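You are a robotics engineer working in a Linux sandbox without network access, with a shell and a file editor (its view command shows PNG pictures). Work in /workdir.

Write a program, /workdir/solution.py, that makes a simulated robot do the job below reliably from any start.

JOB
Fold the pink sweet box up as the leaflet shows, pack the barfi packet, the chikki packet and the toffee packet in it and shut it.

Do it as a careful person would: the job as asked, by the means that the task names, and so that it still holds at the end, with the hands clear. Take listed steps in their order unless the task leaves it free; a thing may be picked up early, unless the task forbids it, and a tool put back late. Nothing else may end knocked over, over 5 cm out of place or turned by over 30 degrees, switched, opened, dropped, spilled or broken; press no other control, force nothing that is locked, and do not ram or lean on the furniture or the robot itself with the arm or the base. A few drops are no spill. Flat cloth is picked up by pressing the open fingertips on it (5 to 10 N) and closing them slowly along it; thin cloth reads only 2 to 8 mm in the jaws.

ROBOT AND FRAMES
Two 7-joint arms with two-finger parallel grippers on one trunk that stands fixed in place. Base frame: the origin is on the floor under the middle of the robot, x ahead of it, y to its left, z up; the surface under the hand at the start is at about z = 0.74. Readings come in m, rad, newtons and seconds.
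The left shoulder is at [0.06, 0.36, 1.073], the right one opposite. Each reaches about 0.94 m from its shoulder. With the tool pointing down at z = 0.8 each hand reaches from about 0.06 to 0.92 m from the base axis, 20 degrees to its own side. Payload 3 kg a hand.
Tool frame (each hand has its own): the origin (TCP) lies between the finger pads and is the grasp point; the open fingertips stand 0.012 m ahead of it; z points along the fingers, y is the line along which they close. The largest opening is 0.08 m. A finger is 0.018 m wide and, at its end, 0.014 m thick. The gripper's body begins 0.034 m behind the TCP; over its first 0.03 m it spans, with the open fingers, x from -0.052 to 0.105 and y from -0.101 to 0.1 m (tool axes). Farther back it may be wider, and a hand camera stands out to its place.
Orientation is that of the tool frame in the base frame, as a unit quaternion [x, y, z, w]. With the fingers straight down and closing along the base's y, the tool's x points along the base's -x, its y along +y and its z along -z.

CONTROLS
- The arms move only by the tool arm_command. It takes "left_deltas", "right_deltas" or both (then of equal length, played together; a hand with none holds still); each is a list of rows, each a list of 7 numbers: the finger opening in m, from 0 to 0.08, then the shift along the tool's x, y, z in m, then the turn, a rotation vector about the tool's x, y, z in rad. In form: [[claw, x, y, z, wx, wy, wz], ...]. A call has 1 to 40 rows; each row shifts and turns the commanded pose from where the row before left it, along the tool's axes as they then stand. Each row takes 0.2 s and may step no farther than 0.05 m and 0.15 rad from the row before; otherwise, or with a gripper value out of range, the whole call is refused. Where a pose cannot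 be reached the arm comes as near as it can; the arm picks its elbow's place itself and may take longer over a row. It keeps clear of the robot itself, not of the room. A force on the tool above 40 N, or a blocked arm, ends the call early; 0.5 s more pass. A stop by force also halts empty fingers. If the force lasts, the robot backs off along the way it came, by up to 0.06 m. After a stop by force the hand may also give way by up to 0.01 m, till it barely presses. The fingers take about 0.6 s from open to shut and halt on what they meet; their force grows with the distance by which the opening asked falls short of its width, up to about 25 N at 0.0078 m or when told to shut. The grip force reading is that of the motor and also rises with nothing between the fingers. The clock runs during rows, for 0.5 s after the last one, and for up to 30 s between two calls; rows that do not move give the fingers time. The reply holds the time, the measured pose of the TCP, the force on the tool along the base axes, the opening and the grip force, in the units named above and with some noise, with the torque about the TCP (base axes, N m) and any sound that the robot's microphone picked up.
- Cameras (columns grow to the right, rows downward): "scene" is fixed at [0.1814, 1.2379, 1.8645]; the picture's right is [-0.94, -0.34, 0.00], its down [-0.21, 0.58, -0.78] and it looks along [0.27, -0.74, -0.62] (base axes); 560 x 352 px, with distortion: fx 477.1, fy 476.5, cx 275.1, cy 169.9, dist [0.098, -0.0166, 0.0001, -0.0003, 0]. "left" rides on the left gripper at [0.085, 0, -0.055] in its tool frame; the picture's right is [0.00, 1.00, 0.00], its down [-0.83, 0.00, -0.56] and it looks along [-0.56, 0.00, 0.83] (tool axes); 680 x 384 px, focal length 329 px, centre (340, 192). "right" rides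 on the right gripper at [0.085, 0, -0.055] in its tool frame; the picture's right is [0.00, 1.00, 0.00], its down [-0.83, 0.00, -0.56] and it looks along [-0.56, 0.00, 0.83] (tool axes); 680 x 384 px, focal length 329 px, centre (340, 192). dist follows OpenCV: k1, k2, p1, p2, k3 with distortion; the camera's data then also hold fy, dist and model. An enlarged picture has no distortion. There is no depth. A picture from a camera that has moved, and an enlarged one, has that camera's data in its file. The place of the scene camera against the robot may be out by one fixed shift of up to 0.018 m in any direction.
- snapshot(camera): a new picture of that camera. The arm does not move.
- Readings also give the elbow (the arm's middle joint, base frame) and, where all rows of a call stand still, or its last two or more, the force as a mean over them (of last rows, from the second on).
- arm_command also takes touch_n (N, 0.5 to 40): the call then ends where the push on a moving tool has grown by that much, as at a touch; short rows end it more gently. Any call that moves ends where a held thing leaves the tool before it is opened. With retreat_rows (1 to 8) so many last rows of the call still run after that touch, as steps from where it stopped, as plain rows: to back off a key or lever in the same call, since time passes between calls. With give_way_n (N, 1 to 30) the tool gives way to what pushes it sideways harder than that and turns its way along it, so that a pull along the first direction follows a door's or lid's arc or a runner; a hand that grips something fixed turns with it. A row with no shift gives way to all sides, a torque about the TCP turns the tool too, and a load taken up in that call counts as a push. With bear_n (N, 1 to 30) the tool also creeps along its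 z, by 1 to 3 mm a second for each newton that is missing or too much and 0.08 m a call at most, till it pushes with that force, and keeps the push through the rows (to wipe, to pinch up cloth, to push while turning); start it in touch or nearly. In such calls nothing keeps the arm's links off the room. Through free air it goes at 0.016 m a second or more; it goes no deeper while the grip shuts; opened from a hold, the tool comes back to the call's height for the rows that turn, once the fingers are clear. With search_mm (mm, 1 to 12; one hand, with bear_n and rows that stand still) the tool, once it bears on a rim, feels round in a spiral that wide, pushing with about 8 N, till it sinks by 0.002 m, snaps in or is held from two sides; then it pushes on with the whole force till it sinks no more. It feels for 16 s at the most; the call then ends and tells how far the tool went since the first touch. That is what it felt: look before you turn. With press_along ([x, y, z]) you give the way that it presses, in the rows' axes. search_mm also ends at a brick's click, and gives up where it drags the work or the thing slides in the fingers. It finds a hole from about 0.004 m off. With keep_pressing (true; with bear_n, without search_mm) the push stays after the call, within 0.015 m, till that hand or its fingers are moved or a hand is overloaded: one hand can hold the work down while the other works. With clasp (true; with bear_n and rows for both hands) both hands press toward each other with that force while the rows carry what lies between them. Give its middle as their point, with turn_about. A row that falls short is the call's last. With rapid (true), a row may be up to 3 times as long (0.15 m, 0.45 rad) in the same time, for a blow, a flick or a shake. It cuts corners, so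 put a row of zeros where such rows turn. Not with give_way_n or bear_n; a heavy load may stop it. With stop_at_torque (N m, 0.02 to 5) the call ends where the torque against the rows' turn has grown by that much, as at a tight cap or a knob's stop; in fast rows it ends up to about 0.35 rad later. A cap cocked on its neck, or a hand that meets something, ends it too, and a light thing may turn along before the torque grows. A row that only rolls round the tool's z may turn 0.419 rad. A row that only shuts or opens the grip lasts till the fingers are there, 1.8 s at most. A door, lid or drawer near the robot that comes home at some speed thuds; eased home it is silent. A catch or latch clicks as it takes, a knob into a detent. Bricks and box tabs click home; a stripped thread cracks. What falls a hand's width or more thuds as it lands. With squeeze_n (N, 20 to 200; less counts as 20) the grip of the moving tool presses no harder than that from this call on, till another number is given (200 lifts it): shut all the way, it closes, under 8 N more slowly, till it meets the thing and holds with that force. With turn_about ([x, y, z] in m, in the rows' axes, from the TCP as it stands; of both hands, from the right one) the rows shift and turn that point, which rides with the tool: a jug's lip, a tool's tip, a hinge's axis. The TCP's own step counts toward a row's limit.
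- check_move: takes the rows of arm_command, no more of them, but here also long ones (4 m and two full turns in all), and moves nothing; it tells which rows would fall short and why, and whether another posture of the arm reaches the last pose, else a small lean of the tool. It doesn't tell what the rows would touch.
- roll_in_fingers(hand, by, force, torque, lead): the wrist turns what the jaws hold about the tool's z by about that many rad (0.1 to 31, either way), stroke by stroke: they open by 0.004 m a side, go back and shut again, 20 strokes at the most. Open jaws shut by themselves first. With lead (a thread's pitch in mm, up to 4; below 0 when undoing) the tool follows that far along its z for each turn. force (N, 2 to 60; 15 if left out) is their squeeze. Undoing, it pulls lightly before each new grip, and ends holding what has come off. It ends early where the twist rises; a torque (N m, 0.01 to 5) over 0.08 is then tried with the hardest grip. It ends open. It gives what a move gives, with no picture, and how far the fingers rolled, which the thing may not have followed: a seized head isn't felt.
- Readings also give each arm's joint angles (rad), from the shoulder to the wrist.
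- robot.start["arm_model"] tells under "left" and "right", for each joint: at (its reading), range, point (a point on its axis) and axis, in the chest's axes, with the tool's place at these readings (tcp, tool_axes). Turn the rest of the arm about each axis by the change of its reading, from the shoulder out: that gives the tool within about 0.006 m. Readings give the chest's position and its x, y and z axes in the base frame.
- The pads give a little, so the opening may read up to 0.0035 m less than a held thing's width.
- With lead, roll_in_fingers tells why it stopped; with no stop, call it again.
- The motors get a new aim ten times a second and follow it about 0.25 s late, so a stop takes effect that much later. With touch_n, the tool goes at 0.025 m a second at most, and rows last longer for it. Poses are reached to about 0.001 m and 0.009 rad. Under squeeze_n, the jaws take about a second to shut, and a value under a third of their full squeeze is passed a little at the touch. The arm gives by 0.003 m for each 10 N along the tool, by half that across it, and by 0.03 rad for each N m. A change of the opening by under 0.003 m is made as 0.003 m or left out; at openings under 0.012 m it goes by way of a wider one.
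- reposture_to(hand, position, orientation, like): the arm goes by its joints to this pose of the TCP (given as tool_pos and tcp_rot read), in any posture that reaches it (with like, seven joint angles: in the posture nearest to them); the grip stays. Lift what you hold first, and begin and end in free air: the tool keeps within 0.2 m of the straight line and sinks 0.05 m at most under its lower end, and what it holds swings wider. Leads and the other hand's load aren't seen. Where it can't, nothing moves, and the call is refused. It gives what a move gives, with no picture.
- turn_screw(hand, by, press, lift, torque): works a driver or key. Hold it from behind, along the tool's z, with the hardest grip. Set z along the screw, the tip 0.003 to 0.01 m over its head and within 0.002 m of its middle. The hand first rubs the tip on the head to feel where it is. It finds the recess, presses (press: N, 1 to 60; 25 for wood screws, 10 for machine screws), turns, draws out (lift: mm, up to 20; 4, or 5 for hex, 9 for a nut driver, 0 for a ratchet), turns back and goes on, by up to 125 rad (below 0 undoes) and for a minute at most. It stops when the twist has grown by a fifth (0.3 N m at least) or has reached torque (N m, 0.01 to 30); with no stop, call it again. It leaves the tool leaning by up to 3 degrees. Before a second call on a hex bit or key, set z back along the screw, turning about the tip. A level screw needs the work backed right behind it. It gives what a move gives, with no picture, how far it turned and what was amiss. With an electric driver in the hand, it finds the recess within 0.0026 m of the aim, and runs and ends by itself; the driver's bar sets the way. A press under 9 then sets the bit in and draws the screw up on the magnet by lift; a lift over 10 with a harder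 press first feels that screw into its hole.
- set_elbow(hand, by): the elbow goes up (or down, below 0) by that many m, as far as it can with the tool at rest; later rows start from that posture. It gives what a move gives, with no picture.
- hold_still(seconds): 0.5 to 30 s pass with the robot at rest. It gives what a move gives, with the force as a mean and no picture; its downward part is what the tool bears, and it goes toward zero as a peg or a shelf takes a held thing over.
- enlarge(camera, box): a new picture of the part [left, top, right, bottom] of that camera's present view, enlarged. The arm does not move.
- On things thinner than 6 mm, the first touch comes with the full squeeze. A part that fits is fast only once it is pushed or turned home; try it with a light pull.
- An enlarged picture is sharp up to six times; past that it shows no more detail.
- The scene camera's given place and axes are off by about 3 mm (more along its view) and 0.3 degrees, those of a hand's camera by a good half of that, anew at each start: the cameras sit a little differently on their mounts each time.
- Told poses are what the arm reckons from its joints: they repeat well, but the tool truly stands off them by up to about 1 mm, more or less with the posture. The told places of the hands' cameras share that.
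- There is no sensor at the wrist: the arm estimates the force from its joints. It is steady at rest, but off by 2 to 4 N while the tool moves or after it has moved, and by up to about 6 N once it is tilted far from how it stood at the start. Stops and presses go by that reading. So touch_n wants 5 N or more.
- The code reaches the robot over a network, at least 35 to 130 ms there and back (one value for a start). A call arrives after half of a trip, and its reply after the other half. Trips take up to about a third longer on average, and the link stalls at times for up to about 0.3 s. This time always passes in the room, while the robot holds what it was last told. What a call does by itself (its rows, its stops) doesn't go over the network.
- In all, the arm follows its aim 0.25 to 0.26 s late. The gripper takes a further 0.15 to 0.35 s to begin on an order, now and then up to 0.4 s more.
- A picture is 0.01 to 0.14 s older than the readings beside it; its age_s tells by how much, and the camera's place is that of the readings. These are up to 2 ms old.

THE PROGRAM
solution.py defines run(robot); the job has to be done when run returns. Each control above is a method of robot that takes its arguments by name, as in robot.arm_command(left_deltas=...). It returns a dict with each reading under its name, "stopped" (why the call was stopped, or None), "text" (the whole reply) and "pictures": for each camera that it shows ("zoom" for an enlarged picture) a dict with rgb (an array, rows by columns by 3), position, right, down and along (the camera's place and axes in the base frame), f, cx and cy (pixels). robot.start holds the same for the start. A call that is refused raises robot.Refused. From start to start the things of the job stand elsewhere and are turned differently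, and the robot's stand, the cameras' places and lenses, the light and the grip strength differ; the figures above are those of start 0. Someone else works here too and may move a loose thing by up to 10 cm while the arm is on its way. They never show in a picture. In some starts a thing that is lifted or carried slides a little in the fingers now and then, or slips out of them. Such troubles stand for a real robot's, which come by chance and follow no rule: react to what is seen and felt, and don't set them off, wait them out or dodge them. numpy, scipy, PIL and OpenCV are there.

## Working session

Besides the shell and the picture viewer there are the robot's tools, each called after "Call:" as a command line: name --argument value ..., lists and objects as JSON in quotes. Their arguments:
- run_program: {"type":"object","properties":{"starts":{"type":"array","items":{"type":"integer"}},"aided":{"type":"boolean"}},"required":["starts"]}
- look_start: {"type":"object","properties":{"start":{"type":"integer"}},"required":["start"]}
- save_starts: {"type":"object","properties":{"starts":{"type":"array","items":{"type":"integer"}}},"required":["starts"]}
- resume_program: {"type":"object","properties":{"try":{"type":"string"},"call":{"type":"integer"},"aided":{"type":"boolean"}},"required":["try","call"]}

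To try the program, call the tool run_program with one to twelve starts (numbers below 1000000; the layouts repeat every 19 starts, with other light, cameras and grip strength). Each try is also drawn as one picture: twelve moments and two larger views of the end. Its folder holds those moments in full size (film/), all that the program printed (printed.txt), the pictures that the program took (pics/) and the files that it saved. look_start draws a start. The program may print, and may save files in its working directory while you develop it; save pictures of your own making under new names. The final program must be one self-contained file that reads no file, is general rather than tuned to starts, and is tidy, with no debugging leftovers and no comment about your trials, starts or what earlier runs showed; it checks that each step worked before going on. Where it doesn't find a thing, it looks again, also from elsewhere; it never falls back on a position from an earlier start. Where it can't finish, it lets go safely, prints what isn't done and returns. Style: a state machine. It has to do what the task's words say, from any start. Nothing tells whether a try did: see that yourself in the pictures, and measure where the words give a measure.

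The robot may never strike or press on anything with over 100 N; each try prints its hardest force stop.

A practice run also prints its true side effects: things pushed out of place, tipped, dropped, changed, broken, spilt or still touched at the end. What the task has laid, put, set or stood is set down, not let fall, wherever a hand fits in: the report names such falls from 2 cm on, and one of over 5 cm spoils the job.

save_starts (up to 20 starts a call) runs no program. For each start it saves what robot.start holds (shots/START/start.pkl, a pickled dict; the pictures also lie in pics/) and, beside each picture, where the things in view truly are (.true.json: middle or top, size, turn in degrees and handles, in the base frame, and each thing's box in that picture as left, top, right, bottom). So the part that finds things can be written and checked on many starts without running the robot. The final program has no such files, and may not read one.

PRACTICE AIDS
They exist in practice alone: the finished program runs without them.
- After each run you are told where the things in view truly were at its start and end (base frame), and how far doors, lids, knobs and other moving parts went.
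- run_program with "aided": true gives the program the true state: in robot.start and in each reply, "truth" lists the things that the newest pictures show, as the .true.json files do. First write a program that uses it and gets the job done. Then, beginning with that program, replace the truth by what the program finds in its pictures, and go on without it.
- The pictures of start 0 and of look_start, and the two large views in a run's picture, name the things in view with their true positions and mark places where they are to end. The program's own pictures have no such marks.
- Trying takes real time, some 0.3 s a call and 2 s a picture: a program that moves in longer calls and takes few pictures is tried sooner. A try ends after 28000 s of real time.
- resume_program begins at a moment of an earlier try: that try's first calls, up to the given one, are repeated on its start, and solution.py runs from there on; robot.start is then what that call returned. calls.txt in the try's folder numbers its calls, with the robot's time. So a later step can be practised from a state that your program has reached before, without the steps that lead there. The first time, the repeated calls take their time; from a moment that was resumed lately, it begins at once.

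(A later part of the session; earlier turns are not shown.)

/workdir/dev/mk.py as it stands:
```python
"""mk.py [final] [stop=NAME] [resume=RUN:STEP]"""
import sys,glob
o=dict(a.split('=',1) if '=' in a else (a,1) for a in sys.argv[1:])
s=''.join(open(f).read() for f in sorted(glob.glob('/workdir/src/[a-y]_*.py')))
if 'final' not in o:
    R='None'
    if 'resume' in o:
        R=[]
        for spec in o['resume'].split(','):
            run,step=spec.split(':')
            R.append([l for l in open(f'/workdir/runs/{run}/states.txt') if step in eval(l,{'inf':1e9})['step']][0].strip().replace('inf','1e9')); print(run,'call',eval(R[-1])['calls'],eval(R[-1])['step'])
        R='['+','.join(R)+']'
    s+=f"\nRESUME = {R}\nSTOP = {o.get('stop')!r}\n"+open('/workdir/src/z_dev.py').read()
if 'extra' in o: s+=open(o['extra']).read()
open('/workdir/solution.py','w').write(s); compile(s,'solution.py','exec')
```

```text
truly, at the start (base frame, m): pink sweet box middle [0.525, 0.171, 0.741], turned -88.0 degrees; barfi packet middle [0.546, -0.349, 0.758], turned -38.0 degrees; pink sweet box inside top [0.529, 0.172, 0.743], turned -88.0 degrees; chikki packet middle [0.598, -0.281, 0.758], turned -38.0 degrees; toffee packet middle [0.65, -0.214, 0.758], turned -38.0 degrees; sweets board middle [0.598, -0.281, 0.745], turned -38.0 degrees; pink sweet box back wall middle [0.614, 0.175, 0.741], turned to -0.0 degrees (shut 90.0, open 0.0); pink sweet box right back ear middle [0.617, 0.061, 0.741], turned to 0.0 degrees (shut 90.0, open 0.0); pink sweet box right outer wall middle [0.529, 0.042, 0.741], turned to -0.0 degrees (shut 90.0, open 0.0); pink sweet box right wall top middle [0.53, 0.004, 0.741], turned to 0.0 degrees (shut 90.0, open 0.0); pink sweet box front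 wall middle [0.435, 0.168, 0.741], turned to 0.0 degrees (shut 90.0, open 0.0); pink sweet box right front ear middle [0.44, 0.054, 0.741], turned to -0.0 degrees (shut 90.0, open 0.0); pink sweet box right lid wing middle [0.705, 0.069, 0.741], turned to 0.0 degrees (shut 90.0, open 0.0); pink sweet box lid middle [0.702, 0.178, 0.741], turned to -0.0 degrees (shut 90.0, open 0.0); pink sweet box right inner wall middle [0.532, -0.035, 0.741], turned to 0.0 degrees (shut 90.0, open 0.0); pink sweet box left back ear middle [0.609, 0.288, 0.741], turned to 0.0 degrees (shut 90.0, open 0.0)
truly, at the end (base frame, m): pink sweet box right wall top middle [0.559, 0.07, 0.813], turned to 89.0 degrees (shut 90.0, open 0.0); pink sweet box left wall top middle [0.545, 0.25, 0.813], turned to 89.4 degrees (shut 90.0, open 0.0); pink sweet box right lid wing middle [0.56, 0.078, 0.785], turned to 89.2 degrees (shut 90.0, open 0.0); pink sweet box left lid wing middle [0.547, 0.242, 0.784], turned to 90.0 degrees (shut 90.0, open 0.0); pink sweet box right outer wall middle [0.559, 0.067, 0.777], turned to 89.6 degrees (shut 90.0, open 0.0); pink sweet box left outer wall middle [0.545, 0.254, 0.777], turned to 89.6 degrees (shut 90.0, open 0.0); pink sweet box right inner wall middle [0.558, 0.074, 0.778], turned to 90.4 degrees (shut 90.0, open 0.0); pink sweet box left inner wall middle [0.545, 0.246, 0.778], turned to 90.0 degrees (shut 90.0, open 0.0); pink sweet box lid middle [0.552, 0.16, 0.811], turned to 90.8 degrees (shut 90.0, open 0.0); pink sweet box back wall middle [0.605, 0.164, 0.777], turned to 91.1 degrees (shut 90.0, open 0.0); pink sweet box tuck flap middle [0.5, 0.156, 0.777], turned to 88.9 degrees (shut 90.0, open 0.0); pink sweet box front wall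 middle [0.497, 0.156, 0.777], turned to 89.3 degrees (shut 90.0, open 0.0); sweets board middle [0.598, -0.281, 0.745], turned -38.0 degrees; sweet box leaflet middle [0.945, 0.022, 0.873], turned -90.0 degrees
truly, parts that move: pink sweet box back wall turns from 90 (shut) to 0 (open) degrees: -0 at the start, -0 to 148.4 on the way, 91.1 at the end; pink sweet box right back ear turns from 90 (shut) to 0 (open) degrees: 0 at the start, -27.9 to 144.3 on the way, 89.5 at the end; pink sweet box right outer wall turns from 90 (shut) to 0 (open) degrees: -0 at the start, -0 to 90.4 on the way, 89.6 at the end; pink sweet box right wall top turns from 90 (shut) to 0 (open) degrees: 0 at the start, -0.3 to 99.3 on the way, 89 at the end; pink sweet box front wall turns from 90 (shut) to 0 (open) degrees: 0 at the start, 0 to 142 on the way, 89.3 at the end; pink sweet box right front ear turns from 90 (shut) to 0 (open) degrees: -0 at the start, -11.6 to 149.1 on the way, 89.5 at the end; pink sweet box right lid wing turns from 90 (shut) to 0 (open) degrees: 0 at the start, -1.6 to 152.9 on the way, 89.2 at the end; pink sweet box lid turns from 90 (shut) to 0 (open) degrees: -0 at the start, -106.9 to 90.8 on the way, 90.8 at the end
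The box is packed and shut.

start 106: the program ran to its end; ended at 896 s after 542 calls; force stops 0; side effects: none; picture: runs/063_start106/film.png
truly, at the start (base frame, m): pink sweet box middle [0.427, 0.113, 0.741], turned -72.0 degrees; barfi packet middle [0.688, -0.272, 0.758], turned 96.0 degrees; pink sweet box inside top [0.431, 0.114, 0.743], turned -72.0 degrees; chikki packet middle [0.603, -0.281, 0.758], turned 96.0 degrees; toffee packet middle [0.519, -0.29, 0.758], turned 96.0 degrees; pink sweet box tuck flap middle [0.675, 0.196, 0.741], turned to -0.0 degrees (shut 90.0, open 0.0); pink sweet box lid middle [0.595, 0.169, 0.741], turned to -0.0 degrees (shut 90.0, open 0.0); sweets board middle [0.603, -0.281, 0.745], turned 96.0 degrees; sweet box leaflet middle [0.844, 0.064, 0.873], turned -105.0 degrees; pink sweet box right lid wing middle [0.629, 0.066, 0.741], turned to 0.0 degrees (shut 90.0, open 0.0); pink sweet box left lid wing middle [0.56, 0.272, 0.741], turned to 0.0 degrees (shut 90.0, open 0.0); pink sweet box back wall middle [0.512, 0.141, 0.741], turned to -0.0 degrees (shut 90.0, open 0.0); pink sweet box right back ear middle [0.547, 0.033, 0.741], turned to 0.0 degrees (shut 90.0, open 0.0); pink sweet box left back ear middle [0.474, 0.249, 0.741], turned to 0.0 degrees (shut 90.0, open 0.0); pink sweet box right outer wall middle [0.468, -0.01, 0.741], turned to -0.0 degrees (shut 90.0, open 0.0); pink sweet box left outer wall middle [0.386, 0.235, 0.741], turned to -0.0 degrees (shut 90.0, open 0.0)
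truly, at the end (base frame, m): pink sweet box right wall top middle [0.534, 0.073, 0.813], turned to 89.3 degrees (shut 90.0, open 0.0); pink sweet box left wall top middle [0.524, 0.253, 0.813], turned to 89.3 degrees (shut 90.0, open 0.0); pink sweet box right lid wing middle [0.535, 0.081, 0.785], turned to 89.2 degrees (shut 90.0, open 0.0); pink sweet box left lid wing middle [0.526, 0.244, 0.785], turned to 91.6 degrees (shut 90.0, open 0.0); pink sweet box right outer wall middle [0.534, 0.069, 0.777], turned to 89.6 degrees (shut 90.0, open 0.0); pink sweet box left outer wall middle [0.524, 0.256, 0.777], turned to 89.6 degrees (shut 90.0, open 0.0); pink sweet box right inner wall middle [0.534, 0.077, 0.778], turned to 90.1 degrees (shut 90.0, open 0.0); pink sweet box left inner wall middle [0.524, 0.249, 0.778], turned to 90.1 degrees (shut 90.0, open 0.0); pink sweet box lid middle [0.529, 0.163, 0.811], turned to 90.1 degrees (shut 90.0, open 0.0); pink sweet box back wall middle [0.582, 0.166, 0.777], turned to 91.0 degrees (shut 90.0, open 0.0); pink sweet box tuck flap middle [0.478, 0.16, 0.778], turned to 89.6 degrees (shut 90.0, open 0.0); pink sweet box front wall middle [0.475, 0.16, 0.777], turned to 89.3 degrees (shut 90.0, open 0.0); sweets board middle [0.603, -0.281, 0.745], turned 96.0 degrees; sweet box leaflet middle [0.844, 0.064, 0.873], turned -105.0 degrees
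truly, parts that move: pink sweet box tuck flap turns from 90 (shut) to 0 (open) degrees: -0 at the start, -1 to 129.4 on the way, 89.6 at the end; pink sweet box lid turns from 90 (shut) to 0 (open) degrees: -0 at the start, -105.7 to 90.1 on the way, 90.1 at the end; pink sweet box right lid wing turns from 90 (shut) to 0 (open) degrees: 0 at the start, -1.5 to 155.4 on the way, 89.2 at the end; pink sweet box left lid wing turns from 90 (shut) to 0 (open) degrees: 0 at the start, -1.1 to 157.4 on the way, 91.6 at the end; pink sweet box back wall turns from 90 (shut) to 0 (open) degrees: -0 at the start, -0 to 148.2 on the way, 91 at the end; pink sweet box right back ear turns from 90 (shut) to 0 (open) degrees: 0 at the start, -27.8 to 148 on the way, 89.5 at the end; pink sweet box left back ear turns from 90 (shut) to 0 (open) degrees: 0 at the start, -27.8 to 149 on the way, 89.5 at the end; pink sweet box right outer wall turns from 90 (shut) to 0 (open) degrees: -0 at the start, -0 to 90.4 on the way, 89.6 at the end
The box is packed and shut.

start 107: the program ran to its end; ended at 910 s after 553 calls; force stops 0; side effects: none; picture: runs/063_start107/film.png
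truly, at the start (base frame, m): pink sweet box middle [0.421, 0.148, 0.741], turned -83.0 degrees; barfi packet middle [0.682, -0.28, 0.758], turned 98.0 degrees; pink sweet box inside top [0.425, 0.148, 0.743], turned -83.0 degrees; chikki packet middle [0.598, -0.291, 0.758], turned 98.0 degrees; toffee packet middle [0.513, -0.302, 0.758], turned 98.0 degrees; pink sweet box lid middle [0.597, 0.17, 0.741], turned to -0.0 degrees (shut 90.0, open 0.0); pink sweet box right lid wing middle [0.61, 0.063, 0.741], turned to 0.0 degrees (shut 90.0, open 0.0); pink sweet box tuck flap middle [0.681, 0.181, 0.741], turned to -0.0 degrees (shut 90.0, open 0.0); pink sweet box back wall middle [0.51, 0.159, 0.741], turned to -0.0 degrees (shut 90.0, open 0.0); pink sweet box right back ear middle [0.523, 0.046, 0.741], turned to 0.0 degrees (shut 90.0, open 0.0); pink sweet box left lid wing middle [0.583, 0.277, 0.741], turned to 0.0 degrees (shut 90.0, open 0.0); pink sweet box left back ear middle [0.494, 0.272, 0.741], turned to 0.0 degrees (shut 90.0, open 0.0); pink sweet box right outer wall middle [0.437, 0.02, 0.741], turned to -0.0 degrees (shut 90.0, open 0.0); sweet box leaflet middle [0.894, 0.102, 0.873], turned -93.0 degrees; pink sweet box right wall top middle [0.442, -0.019, 0.741], turned to 0.0 degrees (shut 90.0, open 0.0); pink sweet box left outer wall middle [0.405, 0.276, 0.741], turned to -0.0 degrees (shut 90.0, open 0.0)
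truly, at the end (base frame, m): pink sweet box right wall top middle [0.558, 0.075, 0.813], turned to 89.8 degrees (shut 90.0, open 0.0); pink sweet box left wall top middle [0.541, 0.255, 0.813], turned to 89.5 degrees (shut 90.0, open 0.0); pink sweet box right outer wall middle [0.558, 0.072, 0.777], turned to 89.6 degrees (shut 90.0, open 0.0); pink sweet box right lid wing middle [0.559, 0.084, 0.784], turned to 91.0 degrees (shut 90.0, open 0.0); pink sweet box left lid wing middle [0.544, 0.247, 0.784], turned to 89.2 degrees (shut 90.0, open 0.0); pink sweet box left outer wall middle [0.541, 0.258, 0.777], turned to 89.6 degrees (shut 90.0, open 0.0); pink sweet box right inner wall middle [0.558, 0.079, 0.778], turned to 89.6 degrees (shut 90.0, open 0.0); pink sweet box left inner wall middle [0.541, 0.251, 0.778], turned to 90.0 degrees (shut 90.0, open 0.0); pink sweet box lid middle [0.55, 0.165, 0.81], turned to 91.4 degrees (shut 90.0, open 0.0); pink sweet box back wall middle [0.603, 0.17, 0.777], turned to 91.1 degrees (shut 90.0, open 0.0); pink sweet box front wall middle [0.495, 0.16, 0.777], turned to 89.3 degrees (shut 90.0, open 0.0); pink sweet box tuck flap middle [0.498, 0.16, 0.776], turned to 88.2 degrees (shut 90.0, open 0.0); sweets board middle [0.598, -0.291, 0.745], turned 98.0 degrees; sweet box leaflet middle [0.894, 0.102, 0.873], turned -93.0 degrees
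truly, parts that move: pink sweet box lid turns from 90 (shut) to 0 (open) degrees: -0 at the start, -105.5 to 91.4 on the way, 91.4 at the end; pink sweet box right lid wing turns from 90 (shut) to 0 (open) degrees: 0 at the start, -1.7 to 154.9 on the way, 91 at the end; pink sweet box tuck flap turns from 90 (shut) to 0 (open) degrees: -0 at the start, -0 to 129.2 on the way, 88.2 at the end; pink sweet box back wall turns from 90 (shut) to 0 (open) degrees: -0 at the start, -0 to 148.3 on the way, 91.1 at the end; pink sweet box right back ear turns from 90 (shut) to 0 (open) degrees: 0 at the start, -27.8 to 146.8 on the way, 89.5 at the end; pink sweet box left lid wing turns from 90 (shut) to 0 (open) degrees: 0 at the start, -1.4 to 156.4 on the way, 89.2 at the end; pink sweet box left back ear turns from 90 (shut) to 0 (open) degrees: 0 at the start, -27.8 to 147 on the way, 89.5 at the end; pink sweet box right outer wall turns from 90 (shut) to 0 (open) degrees: -0 at the start, -0.1 to 90.4 on the way, 89.6 at the end
pack the chikki packet: the chikki packet has been moved
The box is packed and shut.

start 108: the program ran to its end; ended at 922 s after 560 calls; force stops 0; side effects: none; picture: runs/063_start108/film.png
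truly, at the start (base frame, m): pink sweet box middle [0.431, 0.059, 0.741], turned -72.0 degrees; barfi packet middle [0.515, -0.452, 0.758], turned -55.0 degrees; pink sweet box inside top [0.435, 0.06, 0.743], turned -72.0 degrees; chikki packet middle [0.585, -0.404, 0.758], turned -55.0 degrees; toffee packet middle [0.655, -0.355, 0.758], turned -55.0 degrees; pink sweet box back wall middle [0.516, 0.087, 0.741], turned to -0.0 degrees (shut 90.0, open 0.0); pink sweet box right back ear middle [0.551, -0.022, 0.741], turned to 0.0 degrees (shut 90.0, open 0.0); pink sweet box left back ear middle [0.479, 0.194, 0.741], turned to 0.0 degrees (shut 90.0, open 0.0); pink sweet box lid middle [0.6, 0.114, 0.741], turned to -0.0 degrees (shut 90.0, open 0.0); pink sweet box right outer wall middle [0.472, -0.064, 0.741], turned to -0.0 degrees (shut 90.0, open 0.0); pink sweet box front wall middle [0.346, 0.031, 0.741], turned to 0.0 degrees (shut 90.0, open 0.0); pink sweet box left outer wall middle [0.391, 0.181, 0.741], turned to -0.0 degrees (shut 90.0, open 0.0); sweets board middle [0.585, -0.404, 0.745], turned -55.0 degrees; pink sweet box right lid wing middle [0.633, 0.011, 0.741], turned to 0.0 degrees (shut 90.0, open 0.0); pink sweet box left lid wing middle [0.565, 0.217, 0.741], turned to 0.0 degrees (shut 90.0, open 0.0); pink sweet box right wall top middle [0.484, -0.101, 0.741], turned to 0.0 degrees (shut 90.0, open 0.0)
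truly, at the end (base frame, m): pink sweet box right wall top middle [0.524, 0.074, 0.813], turned to 88.9 degrees (shut 90.0, open 0.0); pink sweet box left wall top middle [0.518, 0.255, 0.813], turned to 90.4 degrees (shut 90.0, open 0.0); pink sweet box right lid wing middle [0.525, 0.082, 0.785], turned to 89.2 degrees (shut 90.0, open 0.0); pink sweet box right outer wall middle [0.524, 0.071, 0.777], turned to 89.6 degrees (shut 90.0, open 0.0); pink sweet box left lid wing middle [0.519, 0.246, 0.785], turned to 90.3 degrees (shut 90.0, open 0.0); pink sweet box left outer wall middle [0.517, 0.258, 0.777], turned to 89.6 degrees (shut 90.0, open 0.0); pink sweet box right inner wall middle [0.524, 0.078, 0.778], turned to 90.5 degrees (shut 90.0, open 0.0); pink sweet box left inner wall middle [0.518, 0.251, 0.778], turned to 89.0 degrees (shut 90.0, open 0.0); pink sweet box lid middle [0.521, 0.164, 0.812], turned to 90.1 degrees (shut 90.0, open 0.0); pink sweet box back wall middle [0.574, 0.166, 0.777], turned to 90.9 degrees (shut 90.0, open 0.0); pink sweet box tuck flap middle [0.469, 0.163, 0.779], turned to 89.6 degrees (shut 90.0, open 0.0); pink sweet box front wall middle [0.466, 0.162, 0.777], turned to 89.4 degrees (shut 90.0, open 0.0); sweet box leaflet middle [0.842, -0.02, 0.873], turned -90.0 degrees; sweets board middle [0.585, -0.404, 0.745], turned -55.0 degrees
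truly, parts that move: pink sweet box back wall turns from 90 (shut) to 0 (open) degrees: -0 at the start, -0 to 148.2 on the way, 90.9 at the end; pink sweet box right back ear turns from 90 (shut) to 0 (open) degrees: 0 at the start, -27.8 to 146.1 on the way, 89.5 at the end; pink sweet box left back ear turns from 90 (shut) to 0 (open) degrees: 0 at the start, -27.8 to 148.7 on the way, 89.5 at the end; pink sweet box lid turns from 90 (shut) to 0 (open) degrees: -0 at the start, -104 to 90.1 on the way, 90.1 at the end; pink sweet box right outer wall turns from 90 (shut) to 0 (open) degrees: -0 at the start, -0.2 to 90.4 on the way, 89.6 at the end; pink sweet box front wall turns from 90 (shut) to 0 (open) degrees: 0 at the start, 0 to 140.6 on the way, 89.4 at the end; pink sweet box left outer wall turns from 90 (shut) to 0 (open) degrees: -0 at the start, -0 to 90.4 on the way, 89.6 at the end; pink sweet box right lid wing turns from 90 (shut) to 0 (open) degrees: 0 at the start, -1.5 to 152.4 on the way, 89.2 at the end
The box is packed and shut.

start 109: the program ran to its end; ended at 958 s after 585 calls; force stops 0; side effects: none; picture: runs/063_start109/film.png
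truly, at the start (base frame, m): pink sweet box middle [0.603, 0.183, 0.741], turned -89.0 degrees; barfi packet middle [0.72, -0.184, 0.758], turned 156.0 degrees; pink sweet box inside top [0.607, 0.183, 0.743], turned -89.0 degrees; chikki packet middle [0.685, -0.261, 0.758], turned 156.0 degrees; toffee packet middle [0.65, -0.338, 0.758], turned 156.0 degrees; sweets board middle [0.685, -0.261, 0.745], turned 156.0 degrees; pink sweet box front wall middle [0.514, 0.181, 0.741], turned to 0.0 degrees (shut 90.0, open 0.0); pink sweet box left front ear middle [0.512, 0.295, 0.741], turned to -0.0 degrees (shut 90.0, open 0.0); pink sweet box right inner wall middle [0.608, -0.023, 0.741], turned to 0.0 degrees (shut 90.0, open 0.0); pink sweet box left outer wall middle [0.6, 0.312, 0.741], turned to -0.0 degrees (shut 90.0, open 0.0); pink sweet box right front ear middle [0.518, 0.067, 0.741], turned to -0.0 degrees (shut 90.0, open 0.0); pink sweet box left wall top middle [0.599, 0.351, 0.741], turned to 0.0 degrees (shut 90.0, open 0.0); pink sweet box back wall middle [0.692, 0.185, 0.741], turned to -0.0 degrees (shut 90.0, open 0.0); pink sweet box right outer wall middle [0.606, 0.054, 0.741], turned to -0.0 degrees (shut 90.0, open 0.0); pink sweet box left back ear middle [0.688, 0.299, 0.741], turned to 0.0 degrees (shut 90.0, open 0.0); pink sweet box right wall top middle [0.607, 0.015, 0.741], turned to 0.0 degrees (shut 90.0, open 0.0)
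truly, at the end (base frame, m): pink sweet box right wall top middle [0.556, 0.073, 0.813], turned to 89.2 degrees (shut 90.0, open 0.0); pink sweet box left wall top middle [0.537, 0.253, 0.813], turned to 89.6 degrees (shut 90.0, open 0.0); pink sweet box right lid wing middle [0.557, 0.082, 0.785], turned to 90.2 degrees (shut 90.0, open 0.0); pink sweet box left lid wing middle [0.539, 0.244, 0.785], turned to 91.1 degrees (shut 90.0, open 0.0); pink sweet box right outer wall middle [0.557, 0.07, 0.777], turned to 89.6 degrees (shut 90.0, open 0.0); pink sweet box left outer wall middle [0.537, 0.256, 0.777], turned to 89.6 degrees (shut 90.0, open 0.0); pink sweet box right inner wall middle [0.556, 0.077, 0.778], turned to 90.2 degrees (shut 90.0, open 0.0); pink sweet box left inner wall middle [0.538, 0.249, 0.778], turned to 89.9 degrees (shut 90.0, open 0.0); pink sweet box lid middle [0.547, 0.163, 0.811], turned to 90.5 degrees (shut 90.0, open 0.0); pink sweet box back wall middle [0.6, 0.169, 0.777], turned to 91.0 degrees (shut 90.0, open 0.0); pink sweet box tuck flap middle [0.496, 0.157, 0.778], turned to 89.2 degrees (shut 90.0, open 0.0); pink sweet box front wall middle [0.493, 0.157, 0.777], turned to 89.3 degrees (shut 90.0, open 0.0); sweets board middle [0.685, -0.261, 0.745], turned 156.0 degrees; sweet box leaflet middle [0.974, 0.008, 0.873], turned -100.0 degrees
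truly, parts that move: pink sweet box front wall turns from 90 (shut) to 0 (open) degrees: 0 at the start, 0 to 140.5 on the way, 89.3 at the end; pink sweet box left front ear turns from 90 (shut) to 0 (open) degrees: -0 at the start, -8.4 to 149.7 on the way, 89.5 at the end; pink sweet box right inner wall turns from 90 (shut) to 0 (open) degrees: 0 at the start, -0.1 to 109.7 on the way, 90.2 at the end; pink sweet box left outer wall turns from 90 (shut) to 0 (open) degrees: -0 at the start, -0 to 90.4 on the way, 89.6 at the end; pink sweet box right front ear turns from 90 (shut) to 0 (open) degrees: -0 at the start, -8.4 to 148.9 on the way, 89.5 at the end; pink sweet box left wall top turns from 90 (shut) to 0 (open) degrees: 0 at the start, 0 to 99.3 on the way, 89.6 at the end; pink sweet box back wall turns from 90 (shut) to 0 (open) degrees: -0 at the start, -0 to 148.2 on the way, 91 at the end; pink sweet box right outer wall turns from 90 (shut) to 0 (open) degrees: -0 at the start, -0.1 to 90.4 on the way, 89.6 at the end
The box is packed and shut.
```

View /workdir/runs/063_start101/film.png

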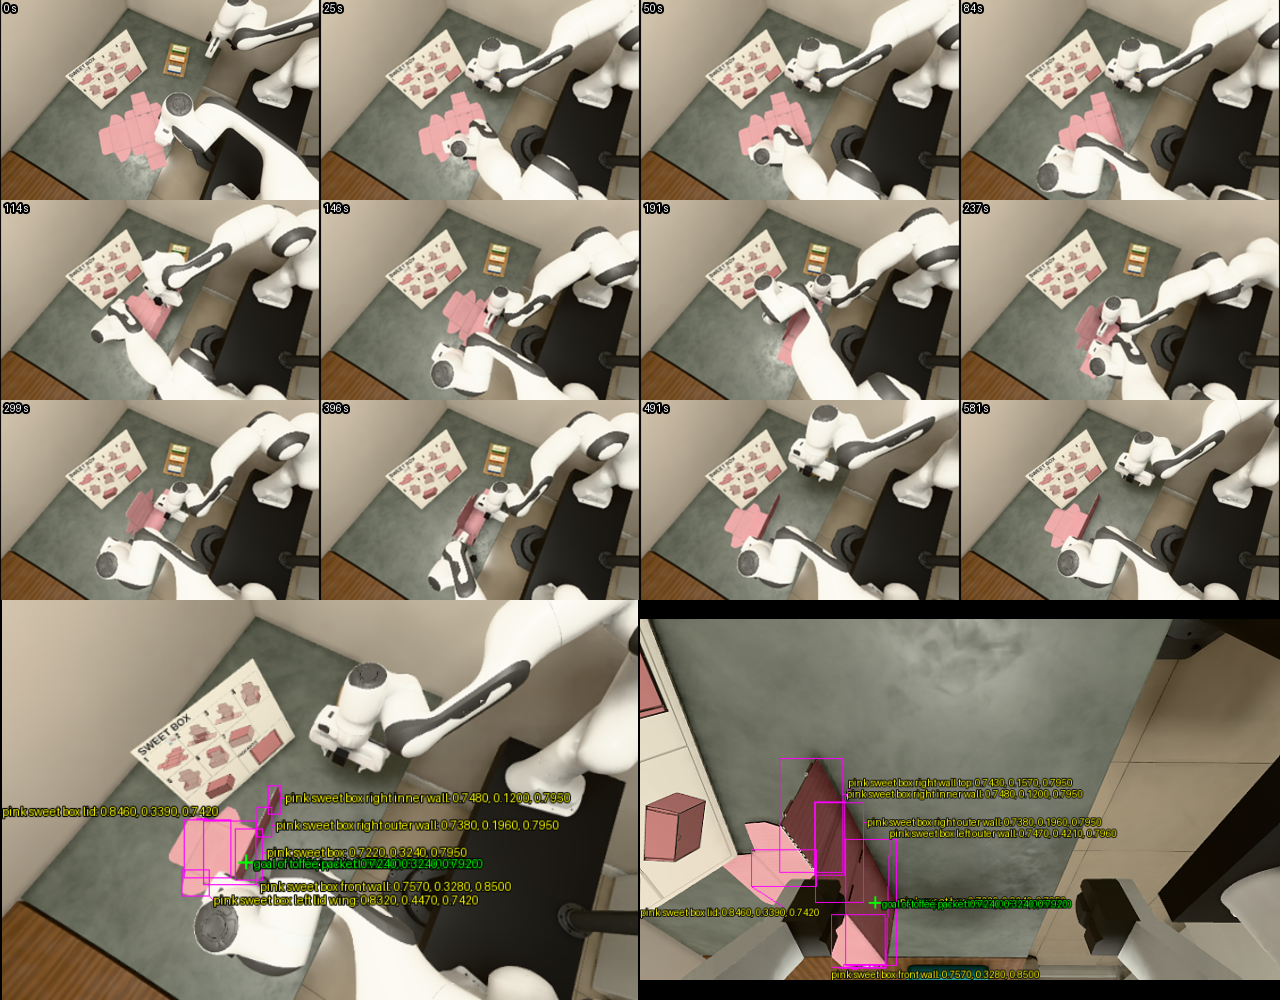

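View /workdir/runs/063_start102/film.png

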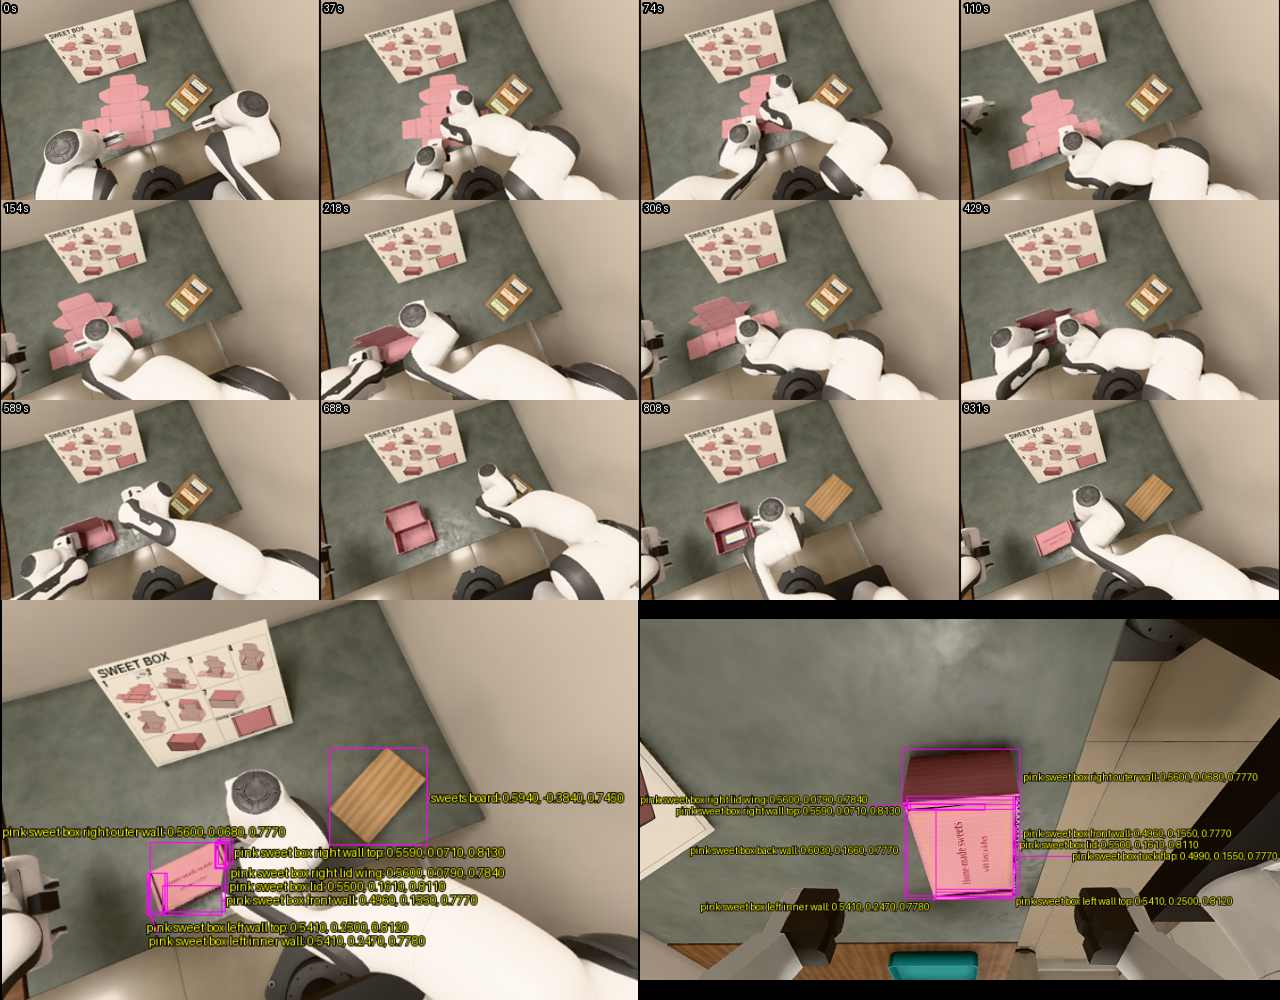

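```bash
cd /workdir && cp solution.py dev/final_063.py && ls runs/063_start101 runs/063_start101/pics | head -80; wc -l runs/063_start101/calls.txt; sed -n 1,5p runs/063_start101/calls.txt | cut -c1-300
```

```text
runs/063_start101:
calls.txt
film
film.png
pics
printed.txt
solution.py

runs/063_start101/pics:
000_left.json
000_left.png
000_right.json
000_right.png
000_scene.json
000_scene.png
003_left.json
003_left.png
007_left.json
007_left.png
009_left.json
009_left.png
013_right.json
013_right.png
016_right.json
016_right.png
019_right.json
019_right.png
026_right.json
026_right.png
036_right.json
036_right.png
039_right.json
039_right.png
048_right.json
048_right.png
057_right.json
057_right.png
063_left.json
063_left.png
068_left.json
068_left.png
078_left.json
078_left.png
103_left.json
103_left.png
105_left.json
105_left.png
116_left.json
116_left.png
128_left.json
128_left.png
133_right.json
133_right.png
138_right.json
138_right.png
148_right.json
148_right.png
162_right.json
162_right.png
164_right.json
164_right.png
168_right.json
168_right.png
179_right.json
179_right.png
187_left.json
187_left.png
191_left.json
191_left.png
203_left.json
203_left.png
215_left.json
215_left.png
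217_left.json
217_left.png
220_left.json
220_left.png
232_left.json
232_left.png
234_left.json
347 runs/063_start101/calls.txt
1 1.3 s arm_command
2 2.4 s arm_command
3 2.5 s snapshot
4 7.2 s arm_command
5 8.8 s arm_command
```

```bash
cd /workdir && sed -n 225,325p runs/063_start101/calls.txt | tr '\n' ';'; echo; ls runs/063_start101/pics/*.png | tail -42 | xargs -n1 basename | tr '\n' ' '; cat dev/mont.py; cat dev/mv.sh
```

```text
225 401.9 s arm_command;226 402.7 s arm_command;227 403.4 s arm_command;228 404.2 s arm_command;229 405.0 s arm_command;230 405.9 s arm_command;231 406.9 s arm_command;232 407.9 s arm_command;233 408.6 s arm_command;234 409.6 s arm_command;235 414.2 s hold_still;236 415.9 s arm_command;237 419.1 s arm_command;238 420.3 s arm_command;239 422.3 s arm_command;240 423.6 s arm_command;241 425.1 s arm_command;242 426.7 s arm_command;243 427.6 s arm_command;244 428.4 s arm_command;245 429.1 s arm_command;246 429.9 s arm_command;247 430.7 s arm_command;248 431.4 s arm_command;249 432.2 s arm_command;250 432.9 s arm_command;251 433.7 s arm_command;252 435.0 s arm_command;253 436.3 s arm_command;254 437.7 s arm_command;255 440.9 s arm_command;256 440.9 s snapshot;257 442.0 s arm_command;258 443.2 s arm_command;259 445.1 s arm_command;260 446.5 s arm_command;261 448.0 s arm_command;262 448.7 s arm_command;263 448.8 s snapshot;264 449.9 s arm_command;265 451.4 s reposture_to;266 453.7 s arm_command;267 454.4 s arm_command;268 454.5 s snapshot;269 457.9 s arm_command;270 459.1 s arm_command;271 459.9 s arm_command;272 461.9 s arm_command;273 464.0 s arm_command;274 465.5 s arm_command;275 466.4 s arm_command;276 467.1 s arm_command;277 467.2 s snapshot;278 470.7 s arm_command;279 470.8 s snapshot;280 474.5 s arm_command;281 474.6 s snapshot;282 478.5 s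 arm_command;283 480.0 s arm_command;284 480.8 s arm_command;285 480.8 s snapshot;286 484.4 s arm_command;287 484.4 s snapshot;288 488.1 s arm_command;289 488.2 s snapshot;290 491.3 s arm_command;291 492.7 s arm_command;292 493.5 s arm_command;293 493.5 s snapshot;294 497.0 s arm_command;295 497.1 s snapshot;296 500.8 s arm_command;297 500.9 s snapshot;298 503.9 s arm_command;299 505.3 s arm_command;300 506.1 s arm_command;301 506.1 s snapshot;302 509.6 s arm_command;303 509.6 s snapshot;304 513.3 s arm_command;305 513.5 s snapshot;306 516.6 s arm_command;307 518.0 s arm_command;308 518.7 s arm_command;309 518.8 s snapshot;310 522.3 s arm_command;311 522.4 s snapshot;312 526.0 s arm_command;313 526.1 s snapshot;314 529.1 s arm_command;315 530.5 s arm_command;316 531.3 s arm_command;317 531.3 s snapshot;318 535.0 s arm_command;319 535.0 s snapshot;320 538.7 s arm_command;321 538.8 s snapshot;322 541.9 s arm_command;323 543.4 s arm_command;324 544.1 s arm_command;325 544.2 s snapshot;
187_left.png 191_left.png 203_left.png 215_left.png 217_left.png 220_left.png 232_left.png 234_left.png 237_left.png 242_left.png 244_left.png 248_left.png 295_left.png 303_right.png 308_right.png 318_right.png 320_right.png 322_right.png 326_right.png 328_right.png 330_right.png 335_right.png 337_right.png 339_right.png 343_right.png 345_right.png 347_right.png 352_right.png 354_right.png 356_right.png 360_right.png 362_right.png 364_right.png 368_right.png 371_right.png 373_right.png 377_right.png 379_right.png 381_right.png 385_right.png 387_right.png 390_right.png import cv2,numpy as np,glob,sys
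def mont(files,out,cols=2,w=None,rot=False):
    I=[cv2.imread(x) for x in files]
    if w is None: w=I[0].shape[1]
    h=int(w*384/680)
    J=[]
    for f,i in zip(files,I):
        k=cv2.resize(i,(w,int(w*i.shape[0]/i.shape[1])),interpolation=cv2.INTER_AREA)
        if rot: k=k[::-1,::-1].copy()
        cv2.putText(k,f.split('/')[-1][:-4],(3,14),0,0.5,(0,255,255),1)
        J.append(k)
    h=max(j.shape[0] for j in J)
    J=[np.pad(j,((0,h-j.shape[0]),(0,0),(0,0))) for j in J]
    while len(J)%cols: J.append(J[0]*0)
    cv2.imwrite(out,np.vstack([np.hstack(J[r:r+cols]) for r in range(0,len(J),cols)]))
if __name__=='__main__':
    a=sys.argv[1:]; rot='-r' in a; a=[x for x in a if x!='-r']
    mont(a[2:],'/workdir/pics/m.png',int(a[0]),int(a[1]),rot)
#!/bin/bash
# mv.sh RUN from to [drop-regex]
sed -n "/== $2/,/== $3/p" /workdir/runs/$1/moves.txt | sed -E "s/ \|.*//; s/ (${4:-XX})=[-0-9.]+//g; s/\.[0-9]([] ])/\1/g; s/ +/ /g; s/\[ /[/g" | cut -c1-150
```

```bash
cd /workdir && d=runs/063_start101/pics; python3 dev/mont.py 2 680 $d/248_left.png $d/295_left.png $d/303_right.png $d/308_right.png $d/318_right.png $d/320_right.png; ls runs/063_start101/film
```

```text
00_0s.png
01_25s.png
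02_50s.png
03_84s.png
04_114s.png
05_146s.png
06_191s.png
07_237s.png
08_299s.png
09_396s.png
10_491s.png
11_581s.png
```

View /workdir/pics/m.png

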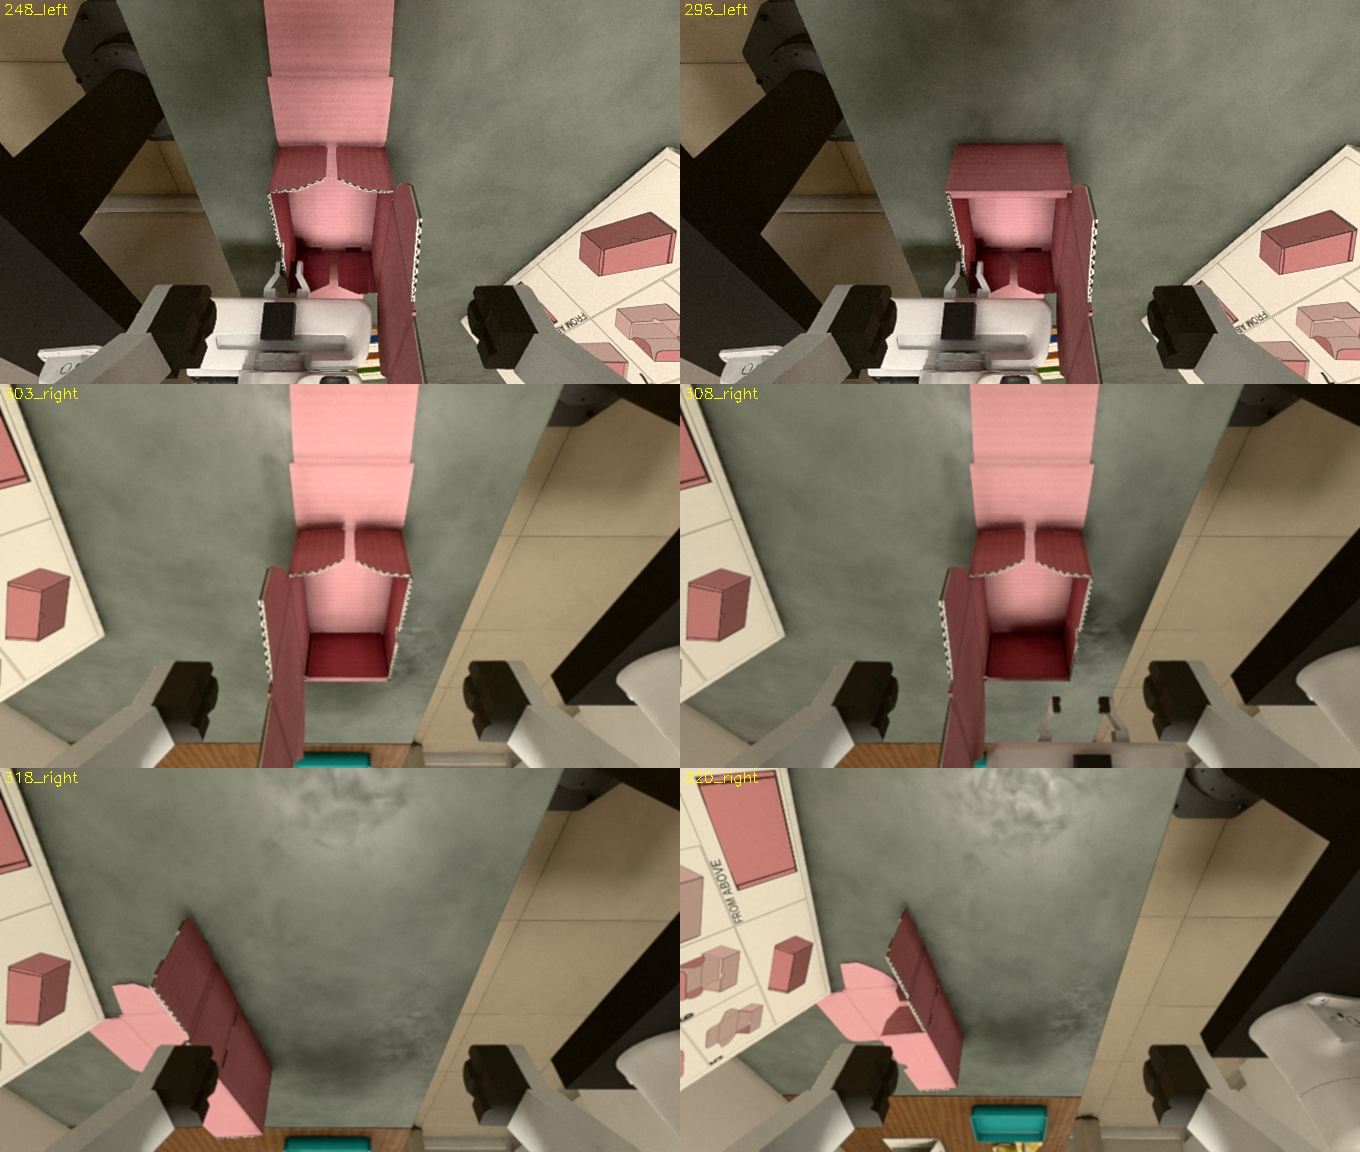

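```bash
cd /workdir && python3 dev/mk.py
```

```text
(no output)
```

Call:
run_program --starts '[101,102]' --aided true

```text
start 101: the program ran to its end; ended at 880 s after 528 calls; force stops 0; side effects: none; picture: runs/064_start101/film.png
truly, at the start (base frame, m): pink sweet box middle [0.612, 0.23, 0.741], turned -43.0 degrees; barfi packet middle [0.692, -0.379, 0.758], turned 15.0 degrees; pink sweet box inside top [0.615, 0.233, 0.743], turned -43.0 degrees; chikki packet middle [0.67, -0.297, 0.758], turned 15.0 degrees; toffee packet middle [0.648, -0.215, 0.758], turned 15.0 degrees; sweets board middle [0.67, -0.297, 0.745], turned 15.0 degrees; pink sweet box left front ear middle [0.469, 0.244, 0.741], turned to -0.0 degrees (shut 90.0, open 0.0); pink sweet box front wall middle [0.551, 0.165, 0.741], turned to 0.0 degrees (shut 90.0, open 0.0); pink sweet box left outer wall middle [0.519, 0.319, 0.741], turned to -0.0 degrees (shut 90.0, open 0.0); pink sweet box left wall top middle [0.491, 0.345, 0.741], turned to 0.0 degrees (shut 90.0, open 0.0); pink sweet box left inner wall middle [0.463, 0.372, 0.741], turned to 0.0 degrees (shut 90.0, open 0.0); pink sweet box right front ear middle [0.635, 0.088, 0.741], turned to -0.0 degrees (shut 90.0, open 0.0); pink sweet box left back ear middle [0.59, 0.372, 0.741], turned to 0.0 degrees (shut 90.0, open 0.0); pink sweet box back wall middle [0.674, 0.295, 0.741], turned to -0.0 degrees (shut 90.0, open 0.0); pink sweet box right outer wall middle [0.706, 0.141, 0.741], turned to -0.0 degrees (shut 90.0, open 0.0); pink sweet box right wall top middle [0.734, 0.114, 0.741], turned to 0.0 degrees (shut 90.0, open 0.0)
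truly, at the end (base frame, m): pink sweet box right wall top middle [0.55, 0.076, 0.813], turned to 89.2 degrees (shut 90.0, open 0.0); pink sweet box left wall top middle [0.533, 0.255, 0.813], turned to 90.1 degrees (shut 90.0, open 0.0); pink sweet box right lid wing middle [0.551, 0.084, 0.785], turned to 89.2 degrees (shut 90.0, open 0.0); pink sweet box left lid wing middle [0.535, 0.247, 0.785], turned to 91.0 degrees (shut 90.0, open 0.0); pink sweet box right outer wall middle [0.55, 0.072, 0.777], turned to 89.6 degrees (shut 90.0, open 0.0); pink sweet box left outer wall middle [0.533, 0.259, 0.777], turned to 89.6 degrees (shut 90.0, open 0.0); pink sweet box right inner wall middle [0.55, 0.08, 0.778], turned to 90.2 degrees (shut 90.0, open 0.0); pink sweet box left inner wall middle [0.534, 0.252, 0.778], turned to 89.3 degrees (shut 90.0, open 0.0); pink sweet box lid middle [0.542, 0.166, 0.812], turned to 89.9 degrees (shut 90.0, open 0.0); pink sweet box back wall middle [0.595, 0.171, 0.777], turned to 91.0 degrees (shut 90.0, open 0.0); pink sweet box tuck flap middle [0.49, 0.161, 0.779], turned to 89.8 degrees (shut 90.0, open 0.0); pink sweet box front wall middle [0.487, 0.161, 0.777], turned to 89.3 degrees (shut 90.0, open 0.0); sweets board middle [0.67, -0.297, 0.745], turned 15.0 degrees; sweet box leaflet middle [0.97, 0.044, 0.873], turned -105.0 degrees
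truly, parts that move: pink sweet box left front ear turns from 90 (shut) to 0 (open) degrees: -0 at the start, -7.8 to 147.8 on the way, 89.5 at the end; pink sweet box front wall turns from 90 (shut) to 0 (open) degrees: 0 at the start, 0 to 140.2 on the way, 89.3 at the end; pink sweet box left outer wall turns from 90 (shut) to 0 (open) degrees: -0 at the start, -0 to 90.4 on the way, 89.6 at the end; pink sweet box left wall top turns from 90 (shut) to 0 (open) degrees: 0 at the start, 0 to 99.2 on the way, 90.1 at the end; pink sweet box left inner wall turns from 90 (shut) to 0 (open) degrees: 0 at the start, 0 to 103.3 on the way, 89.3 at the end; pink sweet box right front ear turns from 90 (shut) to 0 (open) degrees: -0 at the start, -7.8 to 146.4 on the way, 89.5 at the end; pink sweet box left back ear turns from 90 (shut) to 0 (open) degrees: 0 at the start, -27.8 to 147.8 on the way, 89.5 at the end; pink sweet box back wall turns from 90 (shut) to 0 (open) degrees: -0 at the start, -0 to 148.3 on the way, 91 at the end
The box is packed and shut.

start 102: the program ran to its end; ended at 905 s after 531 calls; force stops 0; side effects: none; picture: runs/064_start102/film.png
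truly, at the start (base frame, m): pink sweet box middle [0.571, 0.001, 0.741], turned -103.0 degrees; barfi packet middle [0.555, -0.308, 0.758], turned -153.0 degrees; pink sweet box inside top [0.575, 0.0, 0.743], turned -103.0 degrees; chikki packet middle [0.594, -0.384, 0.758], turned -153.0 degrees; toffee packet middle [0.632, -0.46, 0.758], turned -153.0 degrees; pink sweet box front wall middle [0.484, 0.021, 0.741], turned to 0.0 degrees (shut 90.0, open 0.0); pink sweet box left front ear middle [0.51, 0.131, 0.741], turned to -0.0 degrees (shut 90.0, open 0.0); pink sweet box left outer wall middle [0.6, 0.127, 0.741], turned to -0.0 degrees (shut 90.0, open 0.0); sweets board middle [0.594, -0.384, 0.745], turned -153.0 degrees; pink sweet box left wall top middle [0.608, 0.165, 0.741], turned to 0.0 degrees (shut 90.0, open 0.0); pink sweet box right front ear middle [0.461, -0.091, 0.741], turned to -0.0 degrees (shut 90.0, open 0.0); pink sweet box right inner wall middle [0.526, -0.2, 0.741], turned to 0.0 degrees (shut 90.0, open 0.0); pink sweet box left inner wall middle [0.616, 0.202, 0.741], turned to 0.0 degrees (shut 90.0, open 0.0); pink sweet box back wall middle [0.659, -0.018, 0.741], turned to -0.0 degrees (shut 90.0, open 0.0); pink sweet box left back ear middle [0.682, 0.093, 0.741], turned to 0.0 degrees (shut 90.0, open 0.0); pink sweet box right outer wall middle [0.543, -0.125, 0.741], turned to -0.0 degrees (shut 90.0, open 0.0)
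truly, at the end (base frame, m): pink sweet box right wall top middle [0.559, 0.072, 0.813], turned to 90.2 degrees (shut 90.0, open 0.0); pink sweet box left wall top middle [0.54, 0.251, 0.813], turned to 90.0 degrees (shut 90.0, open 0.0); pink sweet box left lid wing middle [0.542, 0.243, 0.784], turned to 89.2 degrees (shut 90.0, open 0.0); pink sweet box right lid wing middle [0.56, 0.08, 0.784], turned to 90.2 degrees (shut 90.0, open 0.0); pink sweet box right outer wall middle [0.56, 0.068, 0.777], turned to 89.6 degrees (shut 90.0, open 0.0); pink sweet box left outer wall middle [0.539, 0.254, 0.777], turned to 89.6 degrees (shut 90.0, open 0.0); pink sweet box right inner wall middle [0.559, 0.075, 0.778], turned to 89.3 degrees (shut 90.0, open 0.0); pink sweet box left inner wall middle [0.54, 0.247, 0.778], turned to 89.4 degrees (shut 90.0, open 0.0); pink sweet box lid middle [0.55, 0.161, 0.81], turned to 91.5 degrees (shut 90.0, open 0.0); pink sweet box back wall middle [0.603, 0.167, 0.777], turned to 91.0 degrees (shut 90.0, open 0.0); pink sweet box front wall middle [0.495, 0.155, 0.777], turned to 89.3 degrees (shut 90.0, open 0.0); pink sweet box tuck flap middle [0.498, 0.156, 0.776], turned to 88.1 degrees (shut 90.0, open 0.0); sweets board middle [0.594, -0.384, 0.745], turned -153.0 degrees; sweet box leaflet middle [0.99, -0.019, 0.873], turned -90.0 degrees
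truly, parts that move: pink sweet box front wall turns from 90 (shut) to 0 (open) degrees: 0 at the start, 0 to 140.8 on the way, 89.3 at the end; pink sweet box left front ear turns from 90 (shut) to 0 (open) degrees: -0 at the start, -8.9 to 147.8 on the way, 89.5 at the end; pink sweet box left outer wall turns from 90 (shut) to 0 (open) degrees: -0 at the start, -0 to 90.4 on the way, 89.6 at the end; pink sweet box left wall top turns from 90 (shut) to 0 (open) degrees: 0 at the start, 0 to 98.8 on the way, 90 at the end; pink sweet box right front ear turns from 90 (shut) to 0 (open) degrees: -0 at the start, -8.9 to 148.4 on the way, 89.5 at the end; pink sweet box right inner wall turns from 90 (shut) to 0 (open) degrees: 0 at the start, -0.1 to 106.6 on the way, 89.3 at the end; pink sweet box left inner wall turns from 90 (shut) to 0 (open) degrees: 0 at the start, 0 to 103.4 on the way, 89.4 at the end; pink sweet box back wall turns from 90 (shut) to 0 (open) degrees: -0 at the start, -0 to 148.3 on the way, 91 at the end
The box is packed and shut.
```

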